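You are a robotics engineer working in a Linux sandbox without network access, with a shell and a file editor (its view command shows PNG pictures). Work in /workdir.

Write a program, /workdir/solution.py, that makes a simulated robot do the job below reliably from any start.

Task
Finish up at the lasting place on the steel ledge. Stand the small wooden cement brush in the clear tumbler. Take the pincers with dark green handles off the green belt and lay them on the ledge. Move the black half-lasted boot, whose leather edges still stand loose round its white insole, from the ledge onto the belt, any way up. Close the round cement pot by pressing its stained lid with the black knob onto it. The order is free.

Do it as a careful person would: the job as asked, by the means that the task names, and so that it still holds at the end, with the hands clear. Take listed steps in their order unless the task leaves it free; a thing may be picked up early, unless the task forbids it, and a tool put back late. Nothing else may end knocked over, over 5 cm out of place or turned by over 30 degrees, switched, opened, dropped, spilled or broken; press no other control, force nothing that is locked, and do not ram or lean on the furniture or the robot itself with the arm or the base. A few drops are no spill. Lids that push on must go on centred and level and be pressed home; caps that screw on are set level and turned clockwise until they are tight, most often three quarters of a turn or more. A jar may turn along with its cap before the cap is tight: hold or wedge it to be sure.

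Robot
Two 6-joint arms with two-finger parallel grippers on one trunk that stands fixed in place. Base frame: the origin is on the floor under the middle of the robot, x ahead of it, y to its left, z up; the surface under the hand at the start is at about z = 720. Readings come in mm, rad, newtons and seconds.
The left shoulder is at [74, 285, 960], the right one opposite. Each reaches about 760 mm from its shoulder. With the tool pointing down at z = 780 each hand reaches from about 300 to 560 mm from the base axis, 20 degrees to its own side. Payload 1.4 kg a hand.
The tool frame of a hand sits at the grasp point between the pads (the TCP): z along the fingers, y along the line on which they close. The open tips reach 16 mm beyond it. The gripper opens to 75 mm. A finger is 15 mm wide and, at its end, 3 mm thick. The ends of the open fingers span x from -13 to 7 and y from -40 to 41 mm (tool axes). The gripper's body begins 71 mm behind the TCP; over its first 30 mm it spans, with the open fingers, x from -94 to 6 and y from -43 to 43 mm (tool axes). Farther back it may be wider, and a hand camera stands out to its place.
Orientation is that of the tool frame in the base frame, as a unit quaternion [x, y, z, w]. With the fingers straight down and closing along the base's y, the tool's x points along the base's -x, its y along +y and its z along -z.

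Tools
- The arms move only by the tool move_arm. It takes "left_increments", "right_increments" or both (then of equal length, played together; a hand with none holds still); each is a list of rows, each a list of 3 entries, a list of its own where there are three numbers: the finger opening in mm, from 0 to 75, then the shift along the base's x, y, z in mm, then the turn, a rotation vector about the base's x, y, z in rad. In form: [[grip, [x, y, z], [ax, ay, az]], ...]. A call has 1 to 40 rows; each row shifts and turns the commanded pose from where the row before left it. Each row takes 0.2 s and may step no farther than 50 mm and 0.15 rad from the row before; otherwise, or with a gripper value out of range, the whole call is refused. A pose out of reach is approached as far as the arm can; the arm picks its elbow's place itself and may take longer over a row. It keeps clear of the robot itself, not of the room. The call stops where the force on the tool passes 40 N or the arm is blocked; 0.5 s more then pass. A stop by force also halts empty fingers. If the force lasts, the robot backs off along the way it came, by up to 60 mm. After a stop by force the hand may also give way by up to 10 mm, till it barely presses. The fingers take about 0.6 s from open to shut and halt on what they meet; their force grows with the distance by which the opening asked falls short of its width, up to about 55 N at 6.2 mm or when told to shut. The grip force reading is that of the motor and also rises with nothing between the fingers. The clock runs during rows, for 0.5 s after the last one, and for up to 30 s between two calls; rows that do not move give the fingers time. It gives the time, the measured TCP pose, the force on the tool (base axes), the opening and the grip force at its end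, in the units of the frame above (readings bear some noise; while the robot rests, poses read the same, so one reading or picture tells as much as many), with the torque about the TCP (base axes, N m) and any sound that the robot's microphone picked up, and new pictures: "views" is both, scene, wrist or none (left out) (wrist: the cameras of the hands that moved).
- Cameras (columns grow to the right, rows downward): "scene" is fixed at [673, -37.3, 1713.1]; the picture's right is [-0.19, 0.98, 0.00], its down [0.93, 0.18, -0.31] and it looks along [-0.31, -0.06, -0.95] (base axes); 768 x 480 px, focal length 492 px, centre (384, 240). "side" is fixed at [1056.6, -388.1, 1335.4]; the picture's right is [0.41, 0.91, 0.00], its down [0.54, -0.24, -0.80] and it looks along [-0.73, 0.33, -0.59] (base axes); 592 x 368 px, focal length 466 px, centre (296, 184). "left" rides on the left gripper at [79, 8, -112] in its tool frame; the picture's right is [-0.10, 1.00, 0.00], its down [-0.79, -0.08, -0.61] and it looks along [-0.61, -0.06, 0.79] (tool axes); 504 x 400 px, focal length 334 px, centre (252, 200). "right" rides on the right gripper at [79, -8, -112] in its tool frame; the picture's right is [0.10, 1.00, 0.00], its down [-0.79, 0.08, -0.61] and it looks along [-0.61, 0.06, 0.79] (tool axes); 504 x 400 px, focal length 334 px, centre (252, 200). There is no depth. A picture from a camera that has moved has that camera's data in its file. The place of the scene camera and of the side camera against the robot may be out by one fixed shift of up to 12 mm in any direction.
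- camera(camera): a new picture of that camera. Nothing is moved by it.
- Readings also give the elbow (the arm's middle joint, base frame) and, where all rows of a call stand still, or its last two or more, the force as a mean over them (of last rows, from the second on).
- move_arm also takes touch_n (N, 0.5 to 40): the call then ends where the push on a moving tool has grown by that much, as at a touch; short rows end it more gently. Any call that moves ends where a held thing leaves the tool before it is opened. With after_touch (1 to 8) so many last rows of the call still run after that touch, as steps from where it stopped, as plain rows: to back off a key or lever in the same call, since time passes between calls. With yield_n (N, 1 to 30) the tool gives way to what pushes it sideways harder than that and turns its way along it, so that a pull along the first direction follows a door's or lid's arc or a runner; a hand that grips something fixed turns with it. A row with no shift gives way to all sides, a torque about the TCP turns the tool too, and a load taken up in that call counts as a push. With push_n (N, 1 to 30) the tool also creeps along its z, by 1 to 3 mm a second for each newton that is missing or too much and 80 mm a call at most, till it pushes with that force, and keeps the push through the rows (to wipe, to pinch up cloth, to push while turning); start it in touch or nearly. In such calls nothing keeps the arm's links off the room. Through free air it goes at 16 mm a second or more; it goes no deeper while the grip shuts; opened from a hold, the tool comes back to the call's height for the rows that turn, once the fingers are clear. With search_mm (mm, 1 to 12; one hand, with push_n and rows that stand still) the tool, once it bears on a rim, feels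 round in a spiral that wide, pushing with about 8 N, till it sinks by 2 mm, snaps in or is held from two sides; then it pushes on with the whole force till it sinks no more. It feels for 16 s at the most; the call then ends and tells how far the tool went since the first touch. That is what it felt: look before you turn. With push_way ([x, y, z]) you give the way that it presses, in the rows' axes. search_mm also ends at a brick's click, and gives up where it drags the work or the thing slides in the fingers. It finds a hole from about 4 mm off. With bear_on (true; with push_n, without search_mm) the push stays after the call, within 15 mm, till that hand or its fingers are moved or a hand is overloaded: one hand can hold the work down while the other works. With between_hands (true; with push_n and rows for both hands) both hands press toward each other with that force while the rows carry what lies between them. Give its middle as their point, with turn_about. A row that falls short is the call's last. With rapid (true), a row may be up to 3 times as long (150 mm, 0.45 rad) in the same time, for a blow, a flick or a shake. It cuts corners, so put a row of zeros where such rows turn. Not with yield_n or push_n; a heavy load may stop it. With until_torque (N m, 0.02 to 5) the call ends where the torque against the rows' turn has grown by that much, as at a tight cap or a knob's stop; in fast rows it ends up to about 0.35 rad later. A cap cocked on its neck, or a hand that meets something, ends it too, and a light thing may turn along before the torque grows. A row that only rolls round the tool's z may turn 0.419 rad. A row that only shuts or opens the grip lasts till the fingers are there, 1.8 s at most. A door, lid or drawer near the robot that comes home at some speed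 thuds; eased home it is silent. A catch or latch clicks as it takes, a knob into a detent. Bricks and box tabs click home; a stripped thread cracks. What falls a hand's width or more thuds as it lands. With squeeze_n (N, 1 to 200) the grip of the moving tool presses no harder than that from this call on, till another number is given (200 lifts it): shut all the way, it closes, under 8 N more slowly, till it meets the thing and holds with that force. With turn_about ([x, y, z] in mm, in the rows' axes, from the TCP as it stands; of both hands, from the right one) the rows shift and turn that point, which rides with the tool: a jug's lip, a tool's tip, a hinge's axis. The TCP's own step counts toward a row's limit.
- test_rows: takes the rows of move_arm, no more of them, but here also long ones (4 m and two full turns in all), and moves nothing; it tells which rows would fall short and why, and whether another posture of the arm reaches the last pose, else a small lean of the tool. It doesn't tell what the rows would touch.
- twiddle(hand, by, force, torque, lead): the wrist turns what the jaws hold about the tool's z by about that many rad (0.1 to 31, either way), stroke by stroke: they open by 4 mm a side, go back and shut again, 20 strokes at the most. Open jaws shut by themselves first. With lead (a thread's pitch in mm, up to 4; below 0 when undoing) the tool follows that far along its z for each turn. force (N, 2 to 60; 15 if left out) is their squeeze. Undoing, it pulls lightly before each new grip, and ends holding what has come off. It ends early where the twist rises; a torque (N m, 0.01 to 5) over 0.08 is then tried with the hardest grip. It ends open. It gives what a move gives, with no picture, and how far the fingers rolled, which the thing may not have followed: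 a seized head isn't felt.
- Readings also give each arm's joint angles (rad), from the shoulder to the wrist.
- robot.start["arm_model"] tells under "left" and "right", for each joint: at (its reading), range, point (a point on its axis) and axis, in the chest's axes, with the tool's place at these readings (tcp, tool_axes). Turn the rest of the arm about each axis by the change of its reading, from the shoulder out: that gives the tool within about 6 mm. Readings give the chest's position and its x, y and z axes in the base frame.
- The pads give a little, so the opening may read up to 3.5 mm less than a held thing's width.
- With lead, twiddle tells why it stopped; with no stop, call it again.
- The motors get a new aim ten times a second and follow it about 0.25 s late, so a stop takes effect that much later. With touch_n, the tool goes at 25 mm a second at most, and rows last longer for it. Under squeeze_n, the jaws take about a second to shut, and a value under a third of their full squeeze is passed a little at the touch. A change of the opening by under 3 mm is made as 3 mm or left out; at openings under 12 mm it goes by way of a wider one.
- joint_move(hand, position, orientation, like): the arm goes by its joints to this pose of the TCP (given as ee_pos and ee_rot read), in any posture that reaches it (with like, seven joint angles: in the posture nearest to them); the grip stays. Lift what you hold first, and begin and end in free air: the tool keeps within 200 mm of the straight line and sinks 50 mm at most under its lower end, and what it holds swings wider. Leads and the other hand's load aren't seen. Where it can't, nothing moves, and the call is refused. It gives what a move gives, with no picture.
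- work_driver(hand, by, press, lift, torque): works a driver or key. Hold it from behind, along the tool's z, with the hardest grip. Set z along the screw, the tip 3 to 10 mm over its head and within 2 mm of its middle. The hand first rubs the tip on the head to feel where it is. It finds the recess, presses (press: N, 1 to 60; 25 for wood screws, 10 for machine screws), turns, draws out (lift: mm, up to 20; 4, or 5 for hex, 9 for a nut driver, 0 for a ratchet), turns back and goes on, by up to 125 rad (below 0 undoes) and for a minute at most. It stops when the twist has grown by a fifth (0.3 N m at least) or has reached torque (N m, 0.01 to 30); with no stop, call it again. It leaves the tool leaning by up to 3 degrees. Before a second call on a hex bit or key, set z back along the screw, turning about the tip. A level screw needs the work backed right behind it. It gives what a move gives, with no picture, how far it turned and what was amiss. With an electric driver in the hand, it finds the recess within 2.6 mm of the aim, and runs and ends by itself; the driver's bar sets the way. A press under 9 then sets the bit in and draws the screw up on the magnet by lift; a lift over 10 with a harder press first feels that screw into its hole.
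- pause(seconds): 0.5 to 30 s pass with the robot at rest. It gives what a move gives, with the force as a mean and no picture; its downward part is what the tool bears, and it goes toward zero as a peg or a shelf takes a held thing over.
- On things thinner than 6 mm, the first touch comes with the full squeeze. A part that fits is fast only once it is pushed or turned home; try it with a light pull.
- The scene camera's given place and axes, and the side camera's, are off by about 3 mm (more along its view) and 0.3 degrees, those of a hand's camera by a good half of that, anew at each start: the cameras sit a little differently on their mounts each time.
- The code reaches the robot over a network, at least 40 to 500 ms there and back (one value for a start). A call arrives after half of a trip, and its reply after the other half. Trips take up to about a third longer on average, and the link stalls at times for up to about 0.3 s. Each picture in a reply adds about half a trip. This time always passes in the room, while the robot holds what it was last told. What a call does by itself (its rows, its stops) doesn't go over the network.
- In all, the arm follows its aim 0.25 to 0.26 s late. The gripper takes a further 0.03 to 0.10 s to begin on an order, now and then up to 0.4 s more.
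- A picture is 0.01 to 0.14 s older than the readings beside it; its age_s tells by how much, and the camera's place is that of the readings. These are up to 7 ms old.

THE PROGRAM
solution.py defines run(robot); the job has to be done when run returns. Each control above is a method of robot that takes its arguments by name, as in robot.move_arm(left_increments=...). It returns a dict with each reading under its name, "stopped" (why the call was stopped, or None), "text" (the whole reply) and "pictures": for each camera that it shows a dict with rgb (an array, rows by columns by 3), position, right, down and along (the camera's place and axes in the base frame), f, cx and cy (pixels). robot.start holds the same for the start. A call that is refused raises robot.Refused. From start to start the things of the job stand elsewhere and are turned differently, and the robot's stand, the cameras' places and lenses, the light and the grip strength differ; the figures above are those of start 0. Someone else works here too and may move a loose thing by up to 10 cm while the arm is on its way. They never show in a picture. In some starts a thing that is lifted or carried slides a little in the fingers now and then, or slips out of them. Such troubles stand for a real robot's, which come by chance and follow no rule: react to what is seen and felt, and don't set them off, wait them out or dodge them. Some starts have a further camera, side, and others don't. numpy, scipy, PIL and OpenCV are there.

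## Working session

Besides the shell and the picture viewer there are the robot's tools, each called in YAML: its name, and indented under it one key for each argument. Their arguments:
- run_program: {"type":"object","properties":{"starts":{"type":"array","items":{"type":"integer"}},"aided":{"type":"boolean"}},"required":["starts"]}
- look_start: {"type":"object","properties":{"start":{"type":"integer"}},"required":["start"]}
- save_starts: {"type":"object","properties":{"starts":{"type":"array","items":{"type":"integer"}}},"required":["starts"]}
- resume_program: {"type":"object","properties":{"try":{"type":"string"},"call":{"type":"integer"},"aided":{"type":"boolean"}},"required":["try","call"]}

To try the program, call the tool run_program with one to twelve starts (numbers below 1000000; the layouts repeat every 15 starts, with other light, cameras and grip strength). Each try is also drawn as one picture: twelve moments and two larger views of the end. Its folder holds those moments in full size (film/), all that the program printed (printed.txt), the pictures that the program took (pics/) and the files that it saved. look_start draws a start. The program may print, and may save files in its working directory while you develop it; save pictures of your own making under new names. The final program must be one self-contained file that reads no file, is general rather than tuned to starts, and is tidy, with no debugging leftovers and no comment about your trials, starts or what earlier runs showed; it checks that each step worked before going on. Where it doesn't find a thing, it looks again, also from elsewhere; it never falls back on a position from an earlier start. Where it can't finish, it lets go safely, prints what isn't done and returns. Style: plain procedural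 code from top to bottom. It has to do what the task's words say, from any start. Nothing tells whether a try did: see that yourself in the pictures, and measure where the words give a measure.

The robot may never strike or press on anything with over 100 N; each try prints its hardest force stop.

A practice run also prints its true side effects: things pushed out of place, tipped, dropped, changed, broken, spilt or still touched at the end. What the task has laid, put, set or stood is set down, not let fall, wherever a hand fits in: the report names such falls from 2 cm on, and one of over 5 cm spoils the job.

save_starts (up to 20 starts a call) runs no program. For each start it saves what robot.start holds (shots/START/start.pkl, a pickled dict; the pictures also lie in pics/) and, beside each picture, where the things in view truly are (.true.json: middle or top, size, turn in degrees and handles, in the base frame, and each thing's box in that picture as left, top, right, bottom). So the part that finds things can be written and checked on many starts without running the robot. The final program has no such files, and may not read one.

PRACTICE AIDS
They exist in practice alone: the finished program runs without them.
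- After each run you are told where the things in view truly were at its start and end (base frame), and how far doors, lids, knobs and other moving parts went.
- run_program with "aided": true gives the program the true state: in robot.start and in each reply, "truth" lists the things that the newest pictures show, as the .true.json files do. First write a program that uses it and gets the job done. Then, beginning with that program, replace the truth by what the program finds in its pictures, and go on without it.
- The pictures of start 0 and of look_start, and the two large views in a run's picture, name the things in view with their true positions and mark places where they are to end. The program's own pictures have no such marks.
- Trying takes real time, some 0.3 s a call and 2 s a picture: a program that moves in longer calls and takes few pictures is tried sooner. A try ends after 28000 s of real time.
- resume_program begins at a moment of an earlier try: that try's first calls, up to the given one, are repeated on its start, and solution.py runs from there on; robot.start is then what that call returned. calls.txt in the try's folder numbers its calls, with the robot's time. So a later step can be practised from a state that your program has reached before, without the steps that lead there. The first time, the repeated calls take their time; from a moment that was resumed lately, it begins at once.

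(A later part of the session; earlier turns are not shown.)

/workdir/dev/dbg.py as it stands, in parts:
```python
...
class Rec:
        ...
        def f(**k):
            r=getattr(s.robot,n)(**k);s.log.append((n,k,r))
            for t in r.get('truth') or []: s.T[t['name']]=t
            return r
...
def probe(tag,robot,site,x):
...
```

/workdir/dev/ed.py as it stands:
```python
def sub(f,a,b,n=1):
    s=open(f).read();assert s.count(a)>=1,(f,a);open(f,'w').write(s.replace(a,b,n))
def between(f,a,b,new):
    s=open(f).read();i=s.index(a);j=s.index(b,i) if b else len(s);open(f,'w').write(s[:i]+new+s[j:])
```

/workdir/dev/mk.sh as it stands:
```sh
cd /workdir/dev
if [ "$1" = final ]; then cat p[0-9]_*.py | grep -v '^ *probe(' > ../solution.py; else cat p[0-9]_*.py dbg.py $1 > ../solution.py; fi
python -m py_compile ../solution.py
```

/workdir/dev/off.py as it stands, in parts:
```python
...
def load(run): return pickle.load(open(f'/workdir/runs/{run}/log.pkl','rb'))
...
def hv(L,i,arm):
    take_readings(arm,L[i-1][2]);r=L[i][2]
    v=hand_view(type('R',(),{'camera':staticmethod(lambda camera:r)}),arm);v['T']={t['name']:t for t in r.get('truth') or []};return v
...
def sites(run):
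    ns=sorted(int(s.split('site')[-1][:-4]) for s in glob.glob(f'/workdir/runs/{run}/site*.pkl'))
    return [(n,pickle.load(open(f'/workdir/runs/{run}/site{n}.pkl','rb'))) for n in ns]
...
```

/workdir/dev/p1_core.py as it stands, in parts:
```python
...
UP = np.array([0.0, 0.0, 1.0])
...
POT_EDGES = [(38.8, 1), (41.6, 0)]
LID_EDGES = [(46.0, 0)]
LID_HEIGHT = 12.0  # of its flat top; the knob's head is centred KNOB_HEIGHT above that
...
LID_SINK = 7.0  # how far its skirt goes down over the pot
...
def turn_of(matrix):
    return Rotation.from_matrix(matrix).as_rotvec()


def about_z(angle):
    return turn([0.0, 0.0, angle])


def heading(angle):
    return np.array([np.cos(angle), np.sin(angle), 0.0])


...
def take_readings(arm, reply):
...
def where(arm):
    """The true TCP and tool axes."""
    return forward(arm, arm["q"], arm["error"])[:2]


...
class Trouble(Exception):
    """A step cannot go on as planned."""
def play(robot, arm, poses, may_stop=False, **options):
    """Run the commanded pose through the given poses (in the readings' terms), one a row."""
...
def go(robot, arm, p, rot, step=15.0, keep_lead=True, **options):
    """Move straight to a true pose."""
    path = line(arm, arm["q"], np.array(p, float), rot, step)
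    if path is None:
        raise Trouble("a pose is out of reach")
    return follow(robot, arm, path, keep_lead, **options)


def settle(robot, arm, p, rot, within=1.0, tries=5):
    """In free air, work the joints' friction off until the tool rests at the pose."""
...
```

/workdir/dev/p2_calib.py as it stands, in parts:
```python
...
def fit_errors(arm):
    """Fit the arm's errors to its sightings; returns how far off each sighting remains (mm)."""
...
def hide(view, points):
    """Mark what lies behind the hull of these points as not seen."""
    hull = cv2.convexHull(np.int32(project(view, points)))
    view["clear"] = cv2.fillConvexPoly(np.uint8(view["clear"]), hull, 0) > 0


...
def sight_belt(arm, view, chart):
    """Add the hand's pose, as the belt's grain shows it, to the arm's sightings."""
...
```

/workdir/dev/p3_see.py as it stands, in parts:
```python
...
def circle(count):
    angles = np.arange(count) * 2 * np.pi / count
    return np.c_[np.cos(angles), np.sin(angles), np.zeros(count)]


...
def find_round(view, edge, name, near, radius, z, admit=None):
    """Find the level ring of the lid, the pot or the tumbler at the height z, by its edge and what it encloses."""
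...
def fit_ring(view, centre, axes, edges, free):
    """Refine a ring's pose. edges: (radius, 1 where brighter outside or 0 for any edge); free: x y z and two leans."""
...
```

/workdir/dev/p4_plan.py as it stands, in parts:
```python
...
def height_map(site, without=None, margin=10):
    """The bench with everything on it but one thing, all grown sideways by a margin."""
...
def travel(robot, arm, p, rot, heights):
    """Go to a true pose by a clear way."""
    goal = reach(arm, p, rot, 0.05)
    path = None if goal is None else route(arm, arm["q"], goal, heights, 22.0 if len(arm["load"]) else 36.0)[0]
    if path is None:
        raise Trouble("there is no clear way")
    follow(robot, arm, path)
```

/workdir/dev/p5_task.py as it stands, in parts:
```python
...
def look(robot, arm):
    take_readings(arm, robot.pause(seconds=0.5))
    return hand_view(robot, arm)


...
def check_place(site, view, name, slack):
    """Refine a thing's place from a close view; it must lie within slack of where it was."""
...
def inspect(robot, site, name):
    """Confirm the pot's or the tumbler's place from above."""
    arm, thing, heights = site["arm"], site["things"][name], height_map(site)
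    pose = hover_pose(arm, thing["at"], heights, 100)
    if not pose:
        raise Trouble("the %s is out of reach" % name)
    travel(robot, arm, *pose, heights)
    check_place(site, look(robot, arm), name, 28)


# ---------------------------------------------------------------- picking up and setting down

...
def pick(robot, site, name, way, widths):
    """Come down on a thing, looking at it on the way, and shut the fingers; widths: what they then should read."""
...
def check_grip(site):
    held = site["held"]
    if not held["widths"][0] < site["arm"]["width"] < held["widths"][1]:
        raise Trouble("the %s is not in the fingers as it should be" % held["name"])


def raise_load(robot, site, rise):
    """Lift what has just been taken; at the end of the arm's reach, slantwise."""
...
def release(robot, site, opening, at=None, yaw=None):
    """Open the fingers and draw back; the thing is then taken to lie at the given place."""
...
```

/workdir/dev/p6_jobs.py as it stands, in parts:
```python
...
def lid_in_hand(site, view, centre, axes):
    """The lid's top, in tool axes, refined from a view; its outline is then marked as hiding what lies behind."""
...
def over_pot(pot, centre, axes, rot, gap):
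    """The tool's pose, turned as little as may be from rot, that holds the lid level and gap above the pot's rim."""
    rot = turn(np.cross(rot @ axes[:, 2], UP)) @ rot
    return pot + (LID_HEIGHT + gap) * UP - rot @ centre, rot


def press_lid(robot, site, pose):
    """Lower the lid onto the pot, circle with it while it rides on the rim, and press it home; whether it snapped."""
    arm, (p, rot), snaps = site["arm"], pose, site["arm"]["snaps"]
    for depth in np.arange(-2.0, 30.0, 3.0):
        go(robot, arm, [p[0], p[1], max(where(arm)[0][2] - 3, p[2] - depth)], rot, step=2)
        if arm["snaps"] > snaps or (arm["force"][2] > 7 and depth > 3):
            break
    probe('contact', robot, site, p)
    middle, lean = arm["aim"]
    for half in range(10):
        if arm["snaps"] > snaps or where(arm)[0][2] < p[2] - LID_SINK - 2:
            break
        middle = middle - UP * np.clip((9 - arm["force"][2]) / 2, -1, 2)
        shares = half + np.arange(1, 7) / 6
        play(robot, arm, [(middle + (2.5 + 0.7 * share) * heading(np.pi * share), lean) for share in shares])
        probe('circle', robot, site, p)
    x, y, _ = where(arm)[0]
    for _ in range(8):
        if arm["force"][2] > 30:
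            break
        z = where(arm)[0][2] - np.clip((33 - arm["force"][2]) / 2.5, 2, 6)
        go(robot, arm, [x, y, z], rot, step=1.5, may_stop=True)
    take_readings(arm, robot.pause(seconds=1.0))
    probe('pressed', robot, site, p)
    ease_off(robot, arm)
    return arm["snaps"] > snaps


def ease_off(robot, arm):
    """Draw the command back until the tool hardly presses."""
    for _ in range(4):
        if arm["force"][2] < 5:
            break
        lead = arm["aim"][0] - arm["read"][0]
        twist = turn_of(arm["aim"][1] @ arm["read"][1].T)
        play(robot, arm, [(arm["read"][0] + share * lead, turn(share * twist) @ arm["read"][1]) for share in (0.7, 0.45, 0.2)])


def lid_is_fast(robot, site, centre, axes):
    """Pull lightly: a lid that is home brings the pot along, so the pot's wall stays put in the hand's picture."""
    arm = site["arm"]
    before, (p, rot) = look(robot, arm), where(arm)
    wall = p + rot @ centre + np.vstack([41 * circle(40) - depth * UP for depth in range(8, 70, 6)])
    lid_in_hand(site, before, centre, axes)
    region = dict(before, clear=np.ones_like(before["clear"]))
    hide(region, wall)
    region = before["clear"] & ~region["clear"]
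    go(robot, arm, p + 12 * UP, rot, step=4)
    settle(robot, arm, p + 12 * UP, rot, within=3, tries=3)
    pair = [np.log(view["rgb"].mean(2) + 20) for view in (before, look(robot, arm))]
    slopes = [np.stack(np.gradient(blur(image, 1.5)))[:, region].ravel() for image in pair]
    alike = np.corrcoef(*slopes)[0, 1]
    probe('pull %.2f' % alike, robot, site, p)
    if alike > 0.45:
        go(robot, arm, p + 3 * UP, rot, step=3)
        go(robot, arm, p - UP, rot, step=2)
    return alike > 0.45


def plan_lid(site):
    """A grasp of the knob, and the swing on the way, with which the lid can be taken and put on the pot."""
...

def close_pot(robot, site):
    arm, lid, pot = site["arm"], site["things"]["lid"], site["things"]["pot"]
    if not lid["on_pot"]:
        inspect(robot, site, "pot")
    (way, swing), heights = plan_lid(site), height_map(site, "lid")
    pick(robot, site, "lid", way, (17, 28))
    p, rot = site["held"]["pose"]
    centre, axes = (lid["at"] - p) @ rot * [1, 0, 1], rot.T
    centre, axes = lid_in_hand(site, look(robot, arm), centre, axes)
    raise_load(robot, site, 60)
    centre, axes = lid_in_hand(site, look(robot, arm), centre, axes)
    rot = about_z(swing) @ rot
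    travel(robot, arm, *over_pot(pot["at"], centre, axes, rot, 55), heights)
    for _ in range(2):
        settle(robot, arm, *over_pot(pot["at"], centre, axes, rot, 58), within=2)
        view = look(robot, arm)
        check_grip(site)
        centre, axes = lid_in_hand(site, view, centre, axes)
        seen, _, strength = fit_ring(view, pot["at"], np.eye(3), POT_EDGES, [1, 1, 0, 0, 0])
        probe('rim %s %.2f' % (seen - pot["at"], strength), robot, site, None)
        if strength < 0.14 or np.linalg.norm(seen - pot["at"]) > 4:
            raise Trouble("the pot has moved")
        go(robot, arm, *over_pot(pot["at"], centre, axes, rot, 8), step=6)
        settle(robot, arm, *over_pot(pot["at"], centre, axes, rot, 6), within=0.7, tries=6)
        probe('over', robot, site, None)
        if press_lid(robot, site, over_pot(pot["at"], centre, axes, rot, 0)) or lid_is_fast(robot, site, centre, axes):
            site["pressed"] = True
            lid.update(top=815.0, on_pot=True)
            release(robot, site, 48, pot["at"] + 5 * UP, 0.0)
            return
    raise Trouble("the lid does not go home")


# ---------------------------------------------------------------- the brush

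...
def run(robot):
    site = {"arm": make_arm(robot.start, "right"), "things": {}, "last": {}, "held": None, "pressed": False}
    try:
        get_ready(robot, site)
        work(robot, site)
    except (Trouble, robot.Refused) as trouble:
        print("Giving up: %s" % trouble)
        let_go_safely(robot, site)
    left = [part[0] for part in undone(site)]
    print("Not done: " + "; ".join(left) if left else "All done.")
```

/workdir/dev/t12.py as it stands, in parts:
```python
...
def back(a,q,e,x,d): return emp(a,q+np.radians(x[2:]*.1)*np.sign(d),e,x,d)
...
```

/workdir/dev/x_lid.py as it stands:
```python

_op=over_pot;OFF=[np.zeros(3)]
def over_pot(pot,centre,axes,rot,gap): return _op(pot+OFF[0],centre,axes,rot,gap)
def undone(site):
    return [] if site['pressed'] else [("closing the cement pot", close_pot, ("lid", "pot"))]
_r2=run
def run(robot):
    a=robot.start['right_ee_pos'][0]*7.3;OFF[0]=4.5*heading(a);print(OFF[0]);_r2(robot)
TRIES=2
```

```bash
cd /workdir/runs && for s in 9 4 3 25; do echo == $s; cut -c1-125 018_start$s/notes.txt | grep -v survey | sed 's/ w2[0-9.]*//'; done
```

```text
== 9
41 check pot [-18.   -7.5] 0.73/1.00
44 check lid [-3.  0.] 0.98/1.00
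49 check lid [ 0.  -1.5] 0.71/0.82
68 rim [-0.2 -0.4  0. ] 0.33 p[ 221.5 -406.8  872.1] F-2 s0 true[  0.   5. 858.] tilt0
72 over p[ 222.1 -407.2  820.1] F2 s0 true[  2.   4. 805.] tilt1
79 contact p[ 223.5 -407.2  813.2] F10 s0 true[  4.   3. 799.] tilt0
82 circle p[ 223.3 -408.2  813. ] F10 s0 true[  4.   3. 799.] tilt1
85 circle p[ 224.3 -407.4  813.3] F10 s0 true[  4.   3. 799.] tilt1
88 circle p[ 223.7 -408.   813.1] F8 s0 true[  4.   3. 799.] tilt1
91 circle p[ 225.2 -406.7  812.5] F8 s0 true[  5.   3. 799.] tilt2
94 circle p[ 224.4 -408.1  812.3] F10 s0 true[  5.   3. 799.] tilt3
97 circle p[ 226.5 -406.6  811.3] F7 s0 true[  5.   3. 798.] tilt5
100 circle p[ 225.4 -409.2  809.2] F6 s0 true[  5.   2. 796.] tilt8
103 circle p[ 226.9 -408.   809.6] F10 s0 true[  5.   2. 797.] tilt8
106 circle p[ 223.  -409.3  809.1] F5 s0 true[  3.   2. 796.] tilt6
109 circle p[ 224.8 -408.3  808.7] F8 s0 true[  3.   1. 796.] tilt7
117 pressed p[ 223.7 -408.5  804.8] F31 s0 true[  4.   1. 796.] tilt6
127 pull -0.04 p[ 223.4 -408.7  820.9] F-3 s0 true[  2.   2. 808.] tilt7
132 rim [-0.4 -0.5  0. ] 0.28 p[ 222.8 -407.1  871.9] F-2 s0 true[  0.   4. 859.] tilt6
139 over p[ 226.1 -405.5  822.2] F-0 s0 true[  5.   5. 809.] tilt7
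149 contact p[ 227.7 -406.5  809.8] F11 s0 true[  7.   5. 797.] tilt7
152 circle p[ 227.5 -406.9  809.6] F9 s0 true[  7.   4. 797.] tilt7
155 circle p[ 228.2 -406.3  808.9] F7 s0 true[  7.   4. 797.] tilt8
158 circle p[ 227.1 -407.   809.1] F10 s0 true[  6.   4. 797.] tilt8
161 circle p[ 227.9 -406.8  809. ] F9 s0 true[  6.   3. 797.] tilt8
164 circle p[ 225.4 -407.6  809.3] F8 s0 true[  5.   4. 797.] tilt8
167 circle p[ 226.7 -407.   808.6] F11 s0 true[  5.   3. 797.] tilt8
170 circle p[ 223.6 -407.9  808.2] F7 s0 true[  3.   3. 796.] tilt7
173 circle p[ 225.3 -406.6  808.3] F9 s0 true[  4.   3. 796.] tilt7
176 circle p[ 222.8 -408.2  808.4] F8 s0 true[  3.   3. 796.] tilt7
179 circle p[ 224.9 -406.8  808.2] F10 s0 true[  3.   2. 796.] tilt7
186 pressed p[ 223.5 -407.9  805.5] F30 s0 true[  3.   2. 796.] tilt7
196 pull 0.26 p[ 222.3 -407.4  820.3] F-3 s0 true[  2.   2. 808.] tilt7
210 check pot [-16.5  -7.5] 0.68/1.00
213 check lid [-4.5 -1.5] 0.97/1.00
217 check lid [0. 0.] 0.74/0.84
233 rim [-0.2 -0.7  0. ] 0.32 p[ 222.9 -406.2  874. ] F0 s0 true[  1.   4. 859.] tilt1
237 over p[ 223.7 -405.6  821.3] F2 s0 true[  1.   4. 806.] tilt1
244 contact p[ 225.3 -406.7  813.4] F10 s0 true[  4.   3. 799.] tilt1
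247 circle p[ 224.9 -407.2  813.1] F10 s0 true[  4.   3. 799.] tilt2
250 circle p[ 226.4 -406.3  813.1] F9 s0 true[  4.   3. 799.] tilt3
253 circle p[ 225.3 -407.1  812.7] F10 s0 true[  4.   3. 798.] tilt3
256 circle p[ 226.9 -406.4  812.8] F8 s0 true[  5.   3. 798.] tilt4
259 circle p[ 225.4 -406.9  812.6] F8 s0 true[  4.   3. 798.] tilt3
262 circle p[ 227.8 -407.   812.6] F9 s0 true[  4.   3. 798.] tilt5
265 circle p[ 225.3 -407.9  810.5] F6 s0 true[  3.   2. 796.] tilt6
268 circle p[ 227.2 -406.8  810. ] F9 s0 true[  3.   1. 796.] tilt6
271 circle p[ 223.3 -409.1  809. ] F6 s0 true[  1.   0. 795.] tilt4
274 circle p[ 227.9 -405.9  808.8] F8 s0 true[  2.   1. 795.] tilt5
282 pressed p[ 222.8 -407.6  801.9] F32 s1 true[  0.   0. 792.] tilt0
== 4
44 check pot [-1.5  1.5] 0.78/1.00
47 check lid [-4.5  0. ] 0.96/1.00
50 check lid [1.5 1.5] 0.73/0.87
67 rim [ 2.4 -0.7  0. ] 0.36 p[ 377.8 -517.8  874.1] F0 s0 true[ -1.  -2. 859.] tilt1
75 over p[ 377.9 -518.8  822. ] F-0 s0 true[  1.  -3. 807.] tilt1
86 contact p[ 377.9 -520.5  808.6] F7 s0 true[  0.  -4. 796.] tilt6
89 circle p[ 377.4 -520.9  808.1] F8 s0 true[ -1.  -4. 796.] tilt6
92 circle p[ 378.  -519.9  807.7] F8 s0 true[ -1.  -4. 796.] tilt6
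95 circle p[ 376.4 -521.6  807.9] F8 s0 true[ -1.  -3. 796.] tilt6
98 circle p[ 377.9 -519.5  807.7] F7 s0 true[ -1.  -3. 796.] tilt6
101 circle p[ 376.3 -521.6  807.5] F9 s0 true[ -1.  -3. 796.] tilt6
104 circle p[ 378.2 -519.5  807.8] F8 s0 true[  0.  -4. 796.] tilt6
107 circle p[ 375.8 -521.4  807.5] F8 s0 true[ -1.  -3. 796.] tilt6
110 circle p[ 379.4 -519.4  807.1] F9 s0 true[  0.  -4. 795.] tilt6
121 pressed p[ 383.8 -520.7  798.9] F27 s1 true[  0.   0. 792.] tilt0
== 3
41 check pot [-7.5 -3. ] 0.79/1.00
44 check lid [-3. -3.] 0.93/1.00
49 check lid [ 0.  -1.5] 0.76/0.85
67 rim [-0.5 -1.6  0. ] 0.23 p[ 331.7 -374.1  874.1] F-0 s0 true[  0.   6. 859.] tilt0
76 over p[ 331.1 -374.3  823.6] F-2 s0 true[ -2.   4. 808.] tilt1
86 contact p[ 330.7 -373.8  814. ] F8 s0 true[ -2.   5. 799.] tilt1
89 circle p[ 330.1 -374.7  813.5] F9 s0 true[ -2.   5. 799.] tilt2
92 circle p[ 330.7 -373.6  813.8] F10 s0 true[ -2.   5. 799.] tilt2
95 circle p[ 330.1 -374.1  813. ] F8 s0 true[ -2.   5. 798.] tilt3
98 circle p[ 330.9 -373.3  813.5] F10 s0 true[ -2.   5. 798.] tilt3
101 circle p[ 330.  -373.7  812.6] F8 s0 true[ -2.   6. 798.] tilt5
104 circle p[ 330.8 -373.1  812.7] F8 s0 true[ -2.   5. 798.] tilt4
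107 circle p[ 329.7 -372.9  810.2] F7 s0 true[ -2.   6. 796.] tilt8
110 circle p[ 332.6 -374.   810.1] F8 s0 true[  0.   4. 796.] tilt7
113 circle p[ 331.2 -374.9  809.6] F9 s0 true[ -1.   4. 796.] tilt7
116 circle p[ 332.8 -373.5  810. ] F10 s0 true[  0.   4. 796.] tilt7
126 pressed p[ 331.7 -374.2  806.7] F30 s0 true[  0.   4. 796.] tilt6
136 pull 0.20 p[ 331.2 -375.2  820.8] F-3 s0 true[ -1.   4. 807.] tilt6
141 rim [-3.2 -3.6  0. ] 0.16 p[ 330.8 -374.3  874.4] F-3 s0 true[ -1.   4. 861.] tilt6
156 check pot [-9. -3.] 0.79/1.00
159 check lid [-4.5 -3. ] 0.94/1.00
163 check lid [0. 0.] 0.75/0.85
178 rim [ 0.  -0.2  0. ] 0.20 p[ 327.6 -374.1  874.1] F-2 s0 true[ -2.   5. 860.] tilt0
182 over p[ 328.1 -373.6  821.8] F2 s0 true[ -2.   5. 808.] tilt0
189 contact p[ 328.1 -373.9  813.5] F7 s0 true[ -2.   5. 799.] tilt0
192 circle p[ 327.5 -374.3  812.9] F9 s0 true[ -2.   5. 799.] tilt1
195 circle p[ 327.7 -374.6  813.1] F7 s0 true[ -2.   5. 799.] tilt1
198 circle p[ 327.3 -374.1  812.6] F8 s0 true[ -2.   5. 799.] tilt2
201 circle p[ 328.1 -373.4  812.8] F11 s0 true[ -2.   5. 799.] tilt2
204 circle p[ 327.  -373.9  811.8] F6 s0 true[ -2.   5. 798.] tilt4
207 circle p[ 328.2 -373.   812.1] F9 s0 true[ -2.   5. 798.] tilt4
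210 circle p[ 327.  -372.7  810. ] F7 s0 true[ -2.   6. 797.] tilt7
213 circle p[ 327.5 -371.8  810. ] F9 s0 true[ -2.   6. 797.] tilt8
216 circle p[ 326.7 -372.4  809.3] F11 s0 true[ -2.   7. 796.] tilt8
219 circle p[ 329.5 -374.1  809.2] F5 s0 true[ -1.   4. 796.] tilt7
230 pressed p[ 329.9 -375.1  804.9] F31 s0 true[  1.   2. 795.] tilt6
241 pull 0.03 p[ 332.  -376.8  820.8] F-1 s0 true[  3.   1. 809.] tilt6
246 rim [-4.2 -2.6  0. ] 0.16 p[ 327.9 -375.   872.3] F-2 s0 true[ -1.   3. 860.] tilt6
== 25
41 check pot [1.5 1.5] 0.82/1.00
44 check lid [-4.5  0. ] 0.99/1.00
48 check lid [0. 0.] 0.76/0.86
62 rim [-0.5 -0.   0. ] 0.20 p[ 239.4 -402.4  870.1] F-0 s0 true[ -1.  -4. 856.] tilt0
71 over p[ 238.8 -401.7  819.7] F-2 s0 true[ -1.  -4. 806.] tilt1
79 contact p[ 238.5 -403.   812.9] F11 s0 true[ -1.  -5. 799.] tilt0
82 circle p[ 238.7 -403.8  812.8] F8 s0 true[  0.  -6. 799.] tilt0
85 circle p[ 239.7 -403.1  812.5] F10 s0 true[  0.  -6. 799.] tilt1
88 circle p[ 238.7 -403.6  812.8] F10 s0 true[  0.  -6. 799.] tilt0
91 circle p[ 240.8 -402.5  812.7] F7 s0 true[  1.  -6. 800.] tilt1
94 circle p[ 238.9 -403.6  811. ] F6 s0 true[  1.  -4. 798.] tilt3
97 circle p[ 240.7 -403.2  810. ] F7 s0 true[  1.  -5. 798.] tilt5
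100 circle p[ 238.2 -404.7  808.3] F5 s0 true[  0.  -4. 796.] tilt7
103 circle p[ 241.1 -403.4  808. ] F10 s0 true[  1.  -4. 796.] tilt7
106 circle p[ 237.6 -405.5  808.2] F8 s0 true[ -1.  -5. 796.] tilt7
109 circle p[ 241.4 -403.8  808.6] F10 s0 true[  1.  -5. 797.] tilt8
117 pressed p[ 239.1 -402.9  804.3] F31 s0 true[  0.  -4. 796.] tilt7
127 pull 0.51 p[ 240.2 -402.4  820.1] F-2 s0 true[  0.  -3. 808.] tilt7
```

```bash
cd /workdir/dev
grep -h survey /workdir/runs/018_start{9,4,3,25}/notes.txt | cut -c1-140 | awk 'NR==1||/^3[0-9] /'; cat > t17.py <<'E'
from off import *
for s in (9,4,3,25):
    L=load(f'018_start{s}');n,site=sites(f'018_start{s}')[0];arm=site['arm'];print(s,len(arm['sightings']),fit_errors(arm).round(1),np.degrees(arm['error'][:6]),arm['error'][9:15],arm['error'][18:])
    i=next(i for i in range(n+1,n+20) if 'right' in L[i][2]['pictures']);v=hv(L,i,arm);print(np.degrees(arm['q']).round())
    pot=site['things']['pot'];f=find_round(v,site['edge'],'pot',pot['at'],43,782);print(pot['at'],f['at'],fit_ring(v,f['at'],np.eye(3),POT_EDGES,[1,1,1,0,0])[0], v['T']['cement pot']['centre'])
    g=sight_belt(dict(arm,sightings=list(arm['sightings'])),v,site['chart']);print(g and (g['at']-v['at'],np.degrees(turn_of(g['axes']@v['axes'].T))))
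E
python t17.py
```

```text
38 t65.1 survey lid[501, -402]0.89 pot[249, -405]0.75 tum[294, 26]0.87 bru[447, -311]0.60 pin[581, -134]0.64 boo[255, -263]0.81
38 t70.5 survey lid[517, -400]0.93 pot[346, -376]0.86 tum[238, 30]0.76 bru[463, -310]0.60 pin[612, -214]0.68 boo[276, -263]0.80
38 t61.2 survey lid[458, -392]0.85 pot[246, -398]0.72 tum[273, 30]0.79 bru[403, -302]0.48 pin[544, -122]0.63 boo[213, -253]0.80
9 9 [1.3 0.7 1.8 2.3 1.1 1.1 3.9 1.6 2.3] [-0.2  0.   0.9  0.7  0.1  0.7] [-0.  -1.4  0.9 -1.9 -0.1  4.1] [0.2 1.5]
[-29.   3. 124.  52.  90.  -0.]
[ 249.5 -405.   782. ] [ 231.5 -412.5  782. ] [ 228.5 -411.   783.5] [240.0, -410.0, 751.0]
None
4 9 [1.1 2.3 2.4 1.8 5.5 2.3 4.  5.8 2.9] [-0.6  0.4  1.2  4.  -0.2 -3.9] [ 0.5  0.6  0.6 21.8  7.7  3.7] [-12.2  -4. ]
[-36.  37.  75.  62.  90.   1.]
[ 385.7 -523.5  782. ] [ 384.2 -522.   782. ] [ 380.5 -521.4  783.9] [388.0, -521.0, 751.0]
(array([ 4.1, -3.5,  0.3]), array([ 0.9, -0.4,  0.3]))
3 9 [0.7 0.7 1.1 1.5 1.7 1.  1.6 2.  1.5] [-0.2 -0.7 -0.5 -4.5  0.8 -3.3] [ -0.5   0.2  -0.4 -16.8   5.4  -1.5] [-1.5  0.8]
[-15.  22. 101.  62.  89.   3.]
[ 346.3 -376.5  782. ] [ 338.8 -379.5  782. ] [ 335.5 -379.5  782.1] [330.0, -379.0, 751.0]
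(array([-0.4, -0.6,  1.9]), array([ 0. , -0.1, -0. ]))
25 9 [1.  2.5 1.9 1.5 2.4 3.7 1.2 1.6 1.9] [0.3 0.3 0.8 1.5 2.9 1.6] [-0.1 -1.5  2.   5.2 15.3 -0.1] [-1.1 -2.1]
[-31.   1. 124.  53.  87.  -5.]
[ 246.1 -397.5  782. ] [ 247.6 -396.   782. ] [ 246.5 -397.5  778.8] [252.0, -406.0, 751.0]
(array([ 1.2, -3.1,  2.3]), array([ 0.6, -0. ,  0. ]))
```

```bash
cd /workdir/dev && python - <<'E'
exec(open('/workdir/dev/ed.py').read())
f='p6_jobs.py'
between(f,'def press_lid(','def ease_off(','''def press_lid(robot, site, pose):
    """Lower the lid onto the pot and press it; while it only rides on the rim, circle it in. Tells whether it snapped."""
    arm, (p, rot), snaps = site["arm"], pose, site["arm"]["snaps"]
    for depth in np.arange(-2.0, 30.0, 3.0):
        go(robot, arm, [p[0], p[1], max(where(arm)[0][2] - 3, p[2] - depth)], rot, step=2)
        if arm["force"][2] > 7 and depth > 3:
            break
    probe('contact', robot, site, p)
    for radius, force in ((0, 28), (11, 30), (15, 34), (19, 36)):
        for first in (0, 0.5, 1.0) if radius else ():
            if arm["snaps"] == snaps:
                circle_lightly(robot, arm, radius, first)
                probe('circle', robot, site, p)
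        x, y, _ = where(arm)[0]
        for _ in range(8):
            if arm["force"][2] < force:
                z = where(arm)[0][2] - np.clip((force + 3 - arm["force"][2]) / 2.5, 2, 6)
                go(robot, arm, [x, y, z], rot, step=1.5, may_stop=True)
        take_readings(arm, robot.pause(seconds=1.0))
        probe('pressed', robot, site, p)
        ease_off(robot, arm)
        if arm["snaps"] > snaps:
            return True
    return False


def circle_lightly(robot, arm, radius, first):
    """With a light push, lead the command out, round half a circle from the share first of a turn on, and back."""
    middle, rot = arm["aim"]
    middle = middle - UP * np.clip(6 - arm["force"][2], -2, 4)
    arc = [radius * heading(2 * np.pi * share) for share in first + np.linspace(0, 0.6, 9)]
    play(robot, arm, [(middle + shift, rot) for shift in [arc[0] / 2, *arc, arc[-1] / 2, 0]])


''')
sub(f,'''    if alike > 0.45:''','''    if alike > 0.75:''');sub(f,'return alike > 0.45','return alike > 0.75')
between(f,'''    for _ in range(2):
        settle(robot, arm, *over_pot(''','# ---------------------------------------------------------------- the brush','''    settle(robot, arm, *over_pot(pot["at"], centre, axes, rot, 58), within=2)
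    view = look(robot, arm)
    check_grip(site)
    centre, axes = lid_in_hand(site, view, centre, axes)
    seen, _, strength = fit_ring(view, pot["at"], np.eye(3), POT_EDGES, [1, 1, 0, 0, 0])
    probe('rim %s %.2f' % (seen - pot["at"], strength), robot, site, None)
    if strength < 0.12 or np.linalg.norm(seen - pot["at"]) > 4.5:
        raise Trouble("the pot has moved")
    go(robot, arm, *over_pot(pot["at"], centre, axes, rot, 8), step=6)
    settle(robot, arm, *over_pot(pot["at"], centre, axes, rot, 6), within=0.7, tries=6)
    probe('over', robot, site, None)
    if not (press_lid(robot, site, over_pot(pot["at"], centre, axes, rot, 0)) or lid_is_fast(robot, site, centre, axes)):
        raise Trouble("the lid does not go home")
    site["pressed"] = True
    lid.update(top=815.0, on_pot=True)
    release(robot, site, 48, pot["at"] + 5 * UP, 0.0)


''')
sub(f,'''        for first in (0, 0.5, 1.0) if radius else ():''','''        for first in radius / 10 + np.array([0, 0.5]) if radius else ():''')
sub('p5_task.py','''    check_place(site, look(robot, arm), name, 28)


# ---------------------------------------------------------------- picking''','''    check_place(site, look(robot, arm), name, 42 if name == "pot" else 28)


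# ---------------------------------------------------------------- picking''')
E
sh mk.sh x_lid.py
```

```text
(no output)
```

run_program:
  starts: [9,3,25]
  aided: true

```text
start 9: the program ran to its end; ended at 181 s after 130 calls; force stops 0; side effects: none; picture: runs/019_start9/film.png
truly, at the start (base frame, mm): cement brush middle [457.0, -310.0, 720.0], turned 0.0 degrees; tea glass top [304.0, 24.0, 732.0], turned 110.0 degrees; lasting pincers middle [596.0, -134.0, 724.0], turned -44.0 degrees; steel ledge top [307.0, 350.0, 720.0], turned 0.0 degrees; half-lasted boot middle [330.0, -181.0, 755.0], turned -89.0 degrees; cement pot middle [240.0, -410.0, 751.0], turned -39.0 degrees; tumbler middle [304.0, 24.0, 766.0], turned 110.0 degrees; outer heel margin of the first open boot middle [246.0, -130.0, 790.0], turned to 72.0 degrees (shut 0.0, open 125.0); outer ball margin of the first open boot middle [247.0, -203.0, 799.0], turned to 72.0 degrees (shut 0.0, open 125.0); inner heel margin of the first open boot middle [241.0, -135.0, 730.0], turned to 72.0 degrees (shut 0.0, open 125.0); lasted boot middle [516.0, 116.0, 749.0], turned 84.0 degrees; inner ball margin of the first open boot middle [241.0, -209.0, 731.0], turned to 72.0 degrees (shut 0.0, open 125.0); cement pot lid middle [510.0, -400.0, 733.0], turned 0.0 degrees; green pincer handle middle [574.0, -147.0, 724.0], turned to 12.9 degrees (shut 0.0, open 32.0)
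truly, at the end (base frame, mm): cement brush middle [456.0, -310.0, 720.0], turned 0.0 degrees; tea glass top [304.0, 24.0, 732.0], turned 110.0 degrees; lasting pincers middle [596.0, -134.0, 724.0], turned -44.0 degrees; steel ledge top [307.0, 350.0, 720.0], turned 0.0 degrees; half-lasted boot middle [330.0, -181.0, 755.0], turned -89.0 degrees; cement pot middle [240.0, -410.0, 751.0], turned -40.0 degrees; cement pot lid middle [240.0, -410.0, 792.0], turned 8.0 degrees; outer ball margin of the first open boot middle [247.0, -203.0, 799.0], turned to 72.0 degrees (shut 0.0, open 125.0); start button middle [551.0, -717.0, 788.0], slid to -0.0 (shut 0.0, open 4.0); inner ball margin of the first open boot middle [241.0, -209.0, 731.0], turned to 72.0 degrees (shut 0.0, open 125.0); lasted boot middle [526.0, 446.0, 779.0], turned -19.0 degrees; lasted boot middle [543.0, 638.0, 779.0], turned 2.0 degrees
truly, parts that move: outer heel margin of the first open boot turns from 0 (shut) to 125 (open) degrees: 72 at the start, 72 to 72 on the way, 72 at the end; outer ball margin of the first open boot turns from 0 (shut) to 125 (open) degrees: 72 at the start, 72 to 72 on the way, 72 at the end; inner heel margin of the first open boot turns from 0 (shut) to 125 (open) degrees: 72 at the start, 72 to 72 on the way, 72 at the end; inner ball margin of the first open boot turns from 0 (shut) to 125 (open) degrees: 72 at the start, 72 to 72 on the way, 72 at the end; green pincer handle turns from 0 (shut) to 32 (open) degrees: 12.9 at the start, 12.9 to 12.9 on the way, 12.9 at the end; start button slides from 0 (shut) to 4 (open) mm: -0 at the start, -0 to -0 on the way, -0 at the end; belt direction switch turns from -40 (shut) to 40 (open) degrees: -40 at the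 start, -40 to -40 on the way, -40 at the end
[1.8 4.1 0. ]
All done.

start 3: the program ran to its end; ended at 188 s after 123 calls; force stops 0; side effects: none; picture: runs/019_start3/film.png
truly, at the start (base frame, mm): cement brush middle [457.0, -310.0, 720.0], turned 0.0 degrees; tea glass top [233.0, 29.0, 732.0], turned 1.0 degrees; lasting pincers middle [600.0, -210.0, 724.0], turned 110.0 degrees; steel ledge top [307.0, 350.0, 720.0], turned 0.0 degrees; half-lasted boot middle [330.0, -181.0, 755.0], turned -89.0 degrees; cement pot middle [330.0, -379.0, 751.0], turned -102.0 degrees; outer ball margin of the first open boot middle [247.0, -203.0, 799.0], turned to 72.0 degrees (shut 0.0, open 125.0); tumbler middle [233.0, 29.0, 766.0], turned 1.0 degrees; outer heel margin of the first open boot middle [246.0, -130.0, 790.0], turned to 72.0 degrees (shut 0.0, open 125.0); inner ball margin of the first open boot middle [241.0, -209.0, 731.0], turned to 72.0 degrees (shut 0.0, open 125.0); inner heel margin of the first open boot middle [241.0, -135.0, 730.0], turned to 72.0 degrees (shut 0.0, open 125.0); cement pot lid middle [510.0, -400.0, 733.0], turned 0.0 degrees; lasted boot middle [516.0, 116.0, 749.0], turned 84.0 degrees; green pincer handle middle [626.0, -208.0, 724.0], turned to 12.9 degrees (shut 0.0, open 32.0)
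truly, at the end (base frame, mm): cement brush middle [456.0, -310.0, 720.0], turned -1.0 degrees; tea glass top [233.0, 29.0, 732.0], turned 1.0 degrees; lasting pincers middle [600.0, -210.0, 724.0], turned 110.0 degrees; steel ledge top [307.0, 350.0, 720.0], turned 0.0 degrees; half-lasted boot middle [330.0, -181.0, 755.0], turned -89.0 degrees; cement pot middle [330.0, -378.0, 751.0], turned -101.0 degrees; cement pot lid middle [330.0, -378.0, 792.0], turned -5.0 degrees; outer ball margin of the first open boot middle [247.0, -203.0, 799.0], turned to 72.0 degrees (shut 0.0, open 125.0); lasted boot middle [526.0, 446.0, 779.0], turned -19.0 degrees; lasted boot middle [543.0, 638.0, 779.0], turned 2.0 degrees; inner ball margin of the first open boot middle [241.0, -209.0, 731.0], turned to 72.0 degrees (shut 0.0, open 125.0); start button middle [551.0, -717.0, 788.0], slid to -0.0 (shut 0.0, open 4.0)
truly, parts that move: outer ball margin of the first open boot turns from 0 (shut) to 125 (open) degrees: 72 at the start, 72 to 72 on the way, 72 at the end; outer heel margin of the first open boot turns from 0 (shut) to 125 (open) degrees: 72 at the start, 72 to 72 on the way, 72 at the end; inner ball margin of the first open boot turns from 0 (shut) to 125 (open) degrees: 72 at the start, 72 to 72 on the way, 72 at the end; inner heel margin of the first open boot turns from 0 (shut) to 125 (open) degrees: 72 at the start, 72 to 72 on the way, 72 at the end; green pincer handle turns from 0 (shut) to 32 (open) degrees: 12.9 at the start, 12.9 to 12.9 on the way, 12.9 at the end; start button slides from 0 (shut) to 4 (open) mm: -0 at the start, -0 to -0 on the way, -0 at the end; belt direction switch turns from -40 (shut) to 40 (open) degrees: -40 at the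 start, -40 to -40 on the way, -40 at the end; stop button slides from 0 (shut) to 4 (open) mm: -0 at the start, -0 to -0 on the way, -0 at the end
[-1.3  4.3  0. ]
All done.

start 25: the program ran to its end; ended at 146 s after 109 calls; force stops 0; side effects: none; picture: runs/019_start25/film.png
truly, at the start (base frame, mm): cement brush middle [407.0, -310.0, 720.0], turned 0.0 degrees; tea glass top [279.0, 20.0, 732.0], turned -143.0 degrees; lasting pincers middle [545.0, -136.0, 724.0], turned -168.0 degrees; steel ledge top [257.0, 350.0, 720.0], turned 0.0 degrees; half-lasted boot middle [280.0, -181.0, 755.0], turned -89.0 degrees; cement pot middle [252.0, -406.0, 751.0], turned 42.0 degrees; tumbler middle [279.0, 20.0, 766.0], turned -143.0 degrees; outer ball margin of the first open boot middle [197.0, -203.0, 799.0], turned to 72.0 degrees (shut 0.0, open 125.0); outer heel margin of the first open boot middle [196.0, -130.0, 790.0], turned to 72.0 degrees (shut 0.0, open 125.0); lasted boot middle [466.0, 116.0, 749.0], turned 84.0 degrees; cement pot lid middle [460.0, -400.0, 733.0], turned 0.0 degrees; green pincer handle middle [546.0, -110.0, 724.0], turned to 12.9 degrees (shut 0.0, open 32.0)
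truly, at the end (base frame, mm): cement brush middle [406.0, -310.0, 720.0], turned -1.0 degrees; tea glass top [279.0, 20.0, 732.0], turned -143.0 degrees; lasting pincers middle [545.0, -136.0, 724.0], turned -168.0 degrees; steel ledge top [257.0, 350.0, 720.0], turned 0.0 degrees; half-lasted boot middle [280.0, -181.0, 755.0], turned -89.0 degrees; cement pot middle [254.0, -406.0, 751.0], turned 40.0 degrees; cement pot lid middle [254.0, -406.0, 792.0], turned 14.0 degrees; flask cap middle [102.0, 722.0, 636.0], turned 0.0 degrees; start button middle [501.0, -717.0, 788.0], slid to -0.0 (shut 0.0, open 4.0); lasted boot middle [493.0, 638.0, 779.0], turned 2.0 degrees; lasted boot middle [476.0, 446.0, 779.0], turned -19.0 degrees; outer ball margin of the first open boot middle [197.0, -203.0, 799.0], turned to 72.0 degrees (shut 0.0, open 125.0); stop button middle [501.0, -783.0, 788.0], slid to -0.0 (shut 0.0, open 4.0); belt direction switch middle [564.0, -726.0, 792.0], turned to -40.0 degrees (shut -40.0, open 40.0)
truly, parts that move: outer ball margin of the first open boot turns from 0 (shut) to 125 (open) degrees: 72 at the start, 72 to 72 on the way, 72 at the end; outer heel margin of the first open boot turns from 0 (shut) to 125 (open) degrees: 72 at the start, 72 to 72 on the way, 72 at the end; green pincer handle turns from 0 (shut) to 32 (open) degrees: 12.9 at the start, 12.9 to 12.9 on the way, 12.9 at the end; start button slides from 0 (shut) to 4 (open) mm: -0 at the start, -0 to -0 on the way, -0 at the end; stop button slides from 0 (shut) to 4 (open) mm: -0 at the start, -0 to -0 on the way, -0 at the end; belt direction switch turns from -40 (shut) to 40 (open) degrees: -40 at the start, -40 to -40 on the way, -40 at the end;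 inner ball margin of the first open boot turns from 0 (shut) to 125 (open) degrees: 72 at the start, 72 to 72 on the way, 72 at the end
[-2.1 -4.   0. ]
All done.
```

```bash
cd /workdir/runs && for s in 9 3 25; do echo == $s; cut -c1-125 019_start$s/notes.txt | grep -v 'survey\|check' | sed 's/ w2[0-9.]*//'; done
```

```text
== 9
67 rim [ 0.  -0.4  0. ] 0.31 p[ 224.7 -406.3  876.5] F-2 s0 true[  0.   5. 859.] tilt0
76 over p[ 225.3 -406.3  824.4] F-3 s0 true[  2.   5. 806.] tilt1
83 contact p[ 225.3 -408.1  817.1] F8 s0 true[  2.   3. 800.] tilt0
91 pressed p[ 226.6 -406.5  809.9] F29 s0 true[  4.   4. 796.] tilt8
96 circle p[ 227.1 -406.2  811.7] F5 s0 true[  3.   3. 796.] tilt7
99 circle p[ 226.6 -407.4  812.3] F7 s0 true[  2.   3. 797.] tilt8
107 pressed p[ 225.5 -407.   807.5] F31 s0 true[  2.   3. 796.] tilt6
112 circle p[ 228.  -406.5  810.2] F5 s1 true[  3.   3. 795.] tilt6
121 pressed p[ 222.9 -409.3  801.9] F35 s1 true[  0.   0. 792.] tilt0
== 3
66 rim [-0.3 -0.8  0. ] 0.17 p[ 327.1 -373.5  870.2] F-1 s0 true[ -2.   5. 859.] tilt0
75 over p[ 325.2 -372.1  817.1] F-2 s0 true[ -5.   6. 806.] tilt1
85 contact p[ 327.  -372.7  809.8] F8 s0 true[ -3.   6. 799.] tilt1
95 pressed p[ 326.3 -373.3  807. ] F29 s0 true[ -3.   5. 797.] tilt6
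100 circle p[ 326.  -376.3  806.3] F0 s0 true[ -2.   3. 796.] tilt7
103 circle p[ 328.3 -376.2  806.6] F5 s0 true[  0.   3. 796.] tilt7
114 pressed p[ 328.1 -375.6  803. ] F30 s1 true[ -1.   2. 793.] tilt2
== 25
65 rim [-4.  -1.5  0. ] 0.16 p[ 237.  -402.3  871.2] F-1 s0 true[ -3.  -4. 857.] tilt1
69 over p[ 238.4 -401.7  819.7] F3 s0 true[ -1.  -4. 806.] tilt1
75 contact p[ 238.6 -403.   813.4] F8 s0 true[ -1.  -5. 800.] tilt0
84 pressed p[ 236.7 -405.   805. ] F30 s0 true[ -1.  -8. 796.] tilt8
89 circle p[ 240.8 -406.9  809.1] F5 s0 true[  0.  -6. 797.] tilt9
92 circle p[ 241.5 -407.7  808.2] F8 s0 true[  0.  -5. 796.] tilt8
100 pressed p[ 241.  -399.8  797.7] F29 s1 true[  0.   0. 792.] tilt0
```

```bash
cd /workdir/dev
python - <<'E'
exec(open('/workdir/dev/ed.py').read())
f='p6_jobs.py'
sub(f,'''    for depth in np.arange(-2.0, 30.0, 3.0):
        go(robot, arm, [p[0], p[1], max(where(arm)[0][2] - 3, p[2] - depth)], rot, step=2)
        if arm["force"][2] > 7 and depth > 3:
            break
''','''    for depth in np.arange(-2.0, 30.0, 3.0):
        go(robot, arm, [p[0], p[1], max(where(arm)[0][2] - 3, p[2] - depth)], rot, step=2)
        if arm["force"][2] > 7 and depth > 3:
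            break
        if where(arm)[0][2] < p[2] - LID_SINK - 12:
            raise Trouble("the lid meets no rim")
''')
between(f,'def close_pot(','# ---------------------------------------------------------------- the brush','''def bring_lid(robot, site, centre, axes, swing):
    """Carry the lid to just over the pot's rim; returns the pose in which it would touch."""
    arm, pot = site["arm"], site["things"]["pot"]["at"]
    rot = about_z(swing) @ site["held"]["pose"][1]
    raise_load(robot, site, 60)
    centre, axes = lid_in_hand(site, look(robot, arm), centre, axes)
    travel(robot, arm, *over_pot(pot, centre, axes, rot, 55), height_map(site))
    settle(robot, arm, *over_pot(pot, centre, axes, rot, 58), within=2)
    view = look(robot, arm)
    check_grip(site)
    centre, axes = lid_in_hand(site, view, centre, axes)
    seen, _, strength = fit_ring(view, pot, np.eye(3), POT_EDGES, [1, 1, 0, 0, 0])
    probe('rim %s %.2f' % (seen - pot, strength), robot, site, None)
    if strength < 0.12 or np.linalg.norm(seen - pot) > 4.5:
        raise Trouble("the pot has moved")
    go(robot, arm, *over_pot(pot, centre, axes, rot, 8), step=6)
    settle(robot, arm, *over_pot(pot, centre, axes, rot, 6), within=0.7, tries=6)
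    probe('over', robot, site, None)
    return over_pot(pot, centre, axes, rot, 0)


def close_pot(robot, site):
    arm, lid, pot = site["arm"], site["things"]["lid"], site["things"]["pot"]
    if not lid["on_pot"]:
        inspect(robot, site, "pot")
    way, swing = plan_lid(site)
    pick(robot, site, "lid", way, (17, 28))
    p, rot = site["held"]["pose"]
    centre, axes = lid_in_hand(site, look(robot, arm), (lid["at"] - p) @ rot * [1, 0, 1], rot.T)
    pose = (p + 3 * UP, rot) if lid["on_pot"] else bring_lid(robot, site, centre, axes, swing)
    if not (press_lid(robot, site, pose) or lid_is_fast(robot, site, centre)):
        raise Trouble("the lid does not go home")
    lid.update(top=815.0, on_pot=True)
    p, rot = where(arm)
    release(robot, site, 48, np.append((p + rot @ centre)[:2], pot["at"][2] + LID_HEIGHT - LID_SINK), 0.0)
    view = look(robot, arm)
    top = find_round(view, site["edge"], "lid", site["things"]["lid"]["at"], 15, site["things"]["lid"]["at"][2])
    lean = np.arccos(fit_ring(view, top["at"], np.eye(3), LID_EDGES, [1] * 5)[1][2, 2])
    probe('lid lean %.1f %.2f' % (np.degrees(lean), top["score"]), None, site, None)
    site["pressed"] = lean < 0.08 or site["pressings"] > 1
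    site["pressings"] += 1


''')
sub(f,'def lid_is_fast(robot, site, centre, axes):','def lid_is_fast(robot, site, centre):')
sub(f,'''    lid_in_hand(site, before, centre, axes)
    region''','''    hide(before, p + rot @ centre + np.vstack([50 * circle(24) - depth * UP for depth in (-4, LID_HEIGHT + 5)]))
    region''')
sub(f,'''"held": None, "pressed": False}''','''"held": None,
            "pressed": False, "pressings": 0}''')
E
sh mk.sh; cat > nt.sh <<'E'
# usage: sh nt.sh RUNNO start... : short notes
n=$1; shift
for s in "$@"; do echo "== $s"; cut -c1-135 /workdir/runs/${n}_start$s/notes.txt | sed 's/ w[0-9.]* s[0-9]//;s/ p\[[^]]*\]//' | awk '/survey/{print "\n"$0;next}{printf "%s; ",$0}' | grep -v '^$'; done
E
```

```text
(no output)
```

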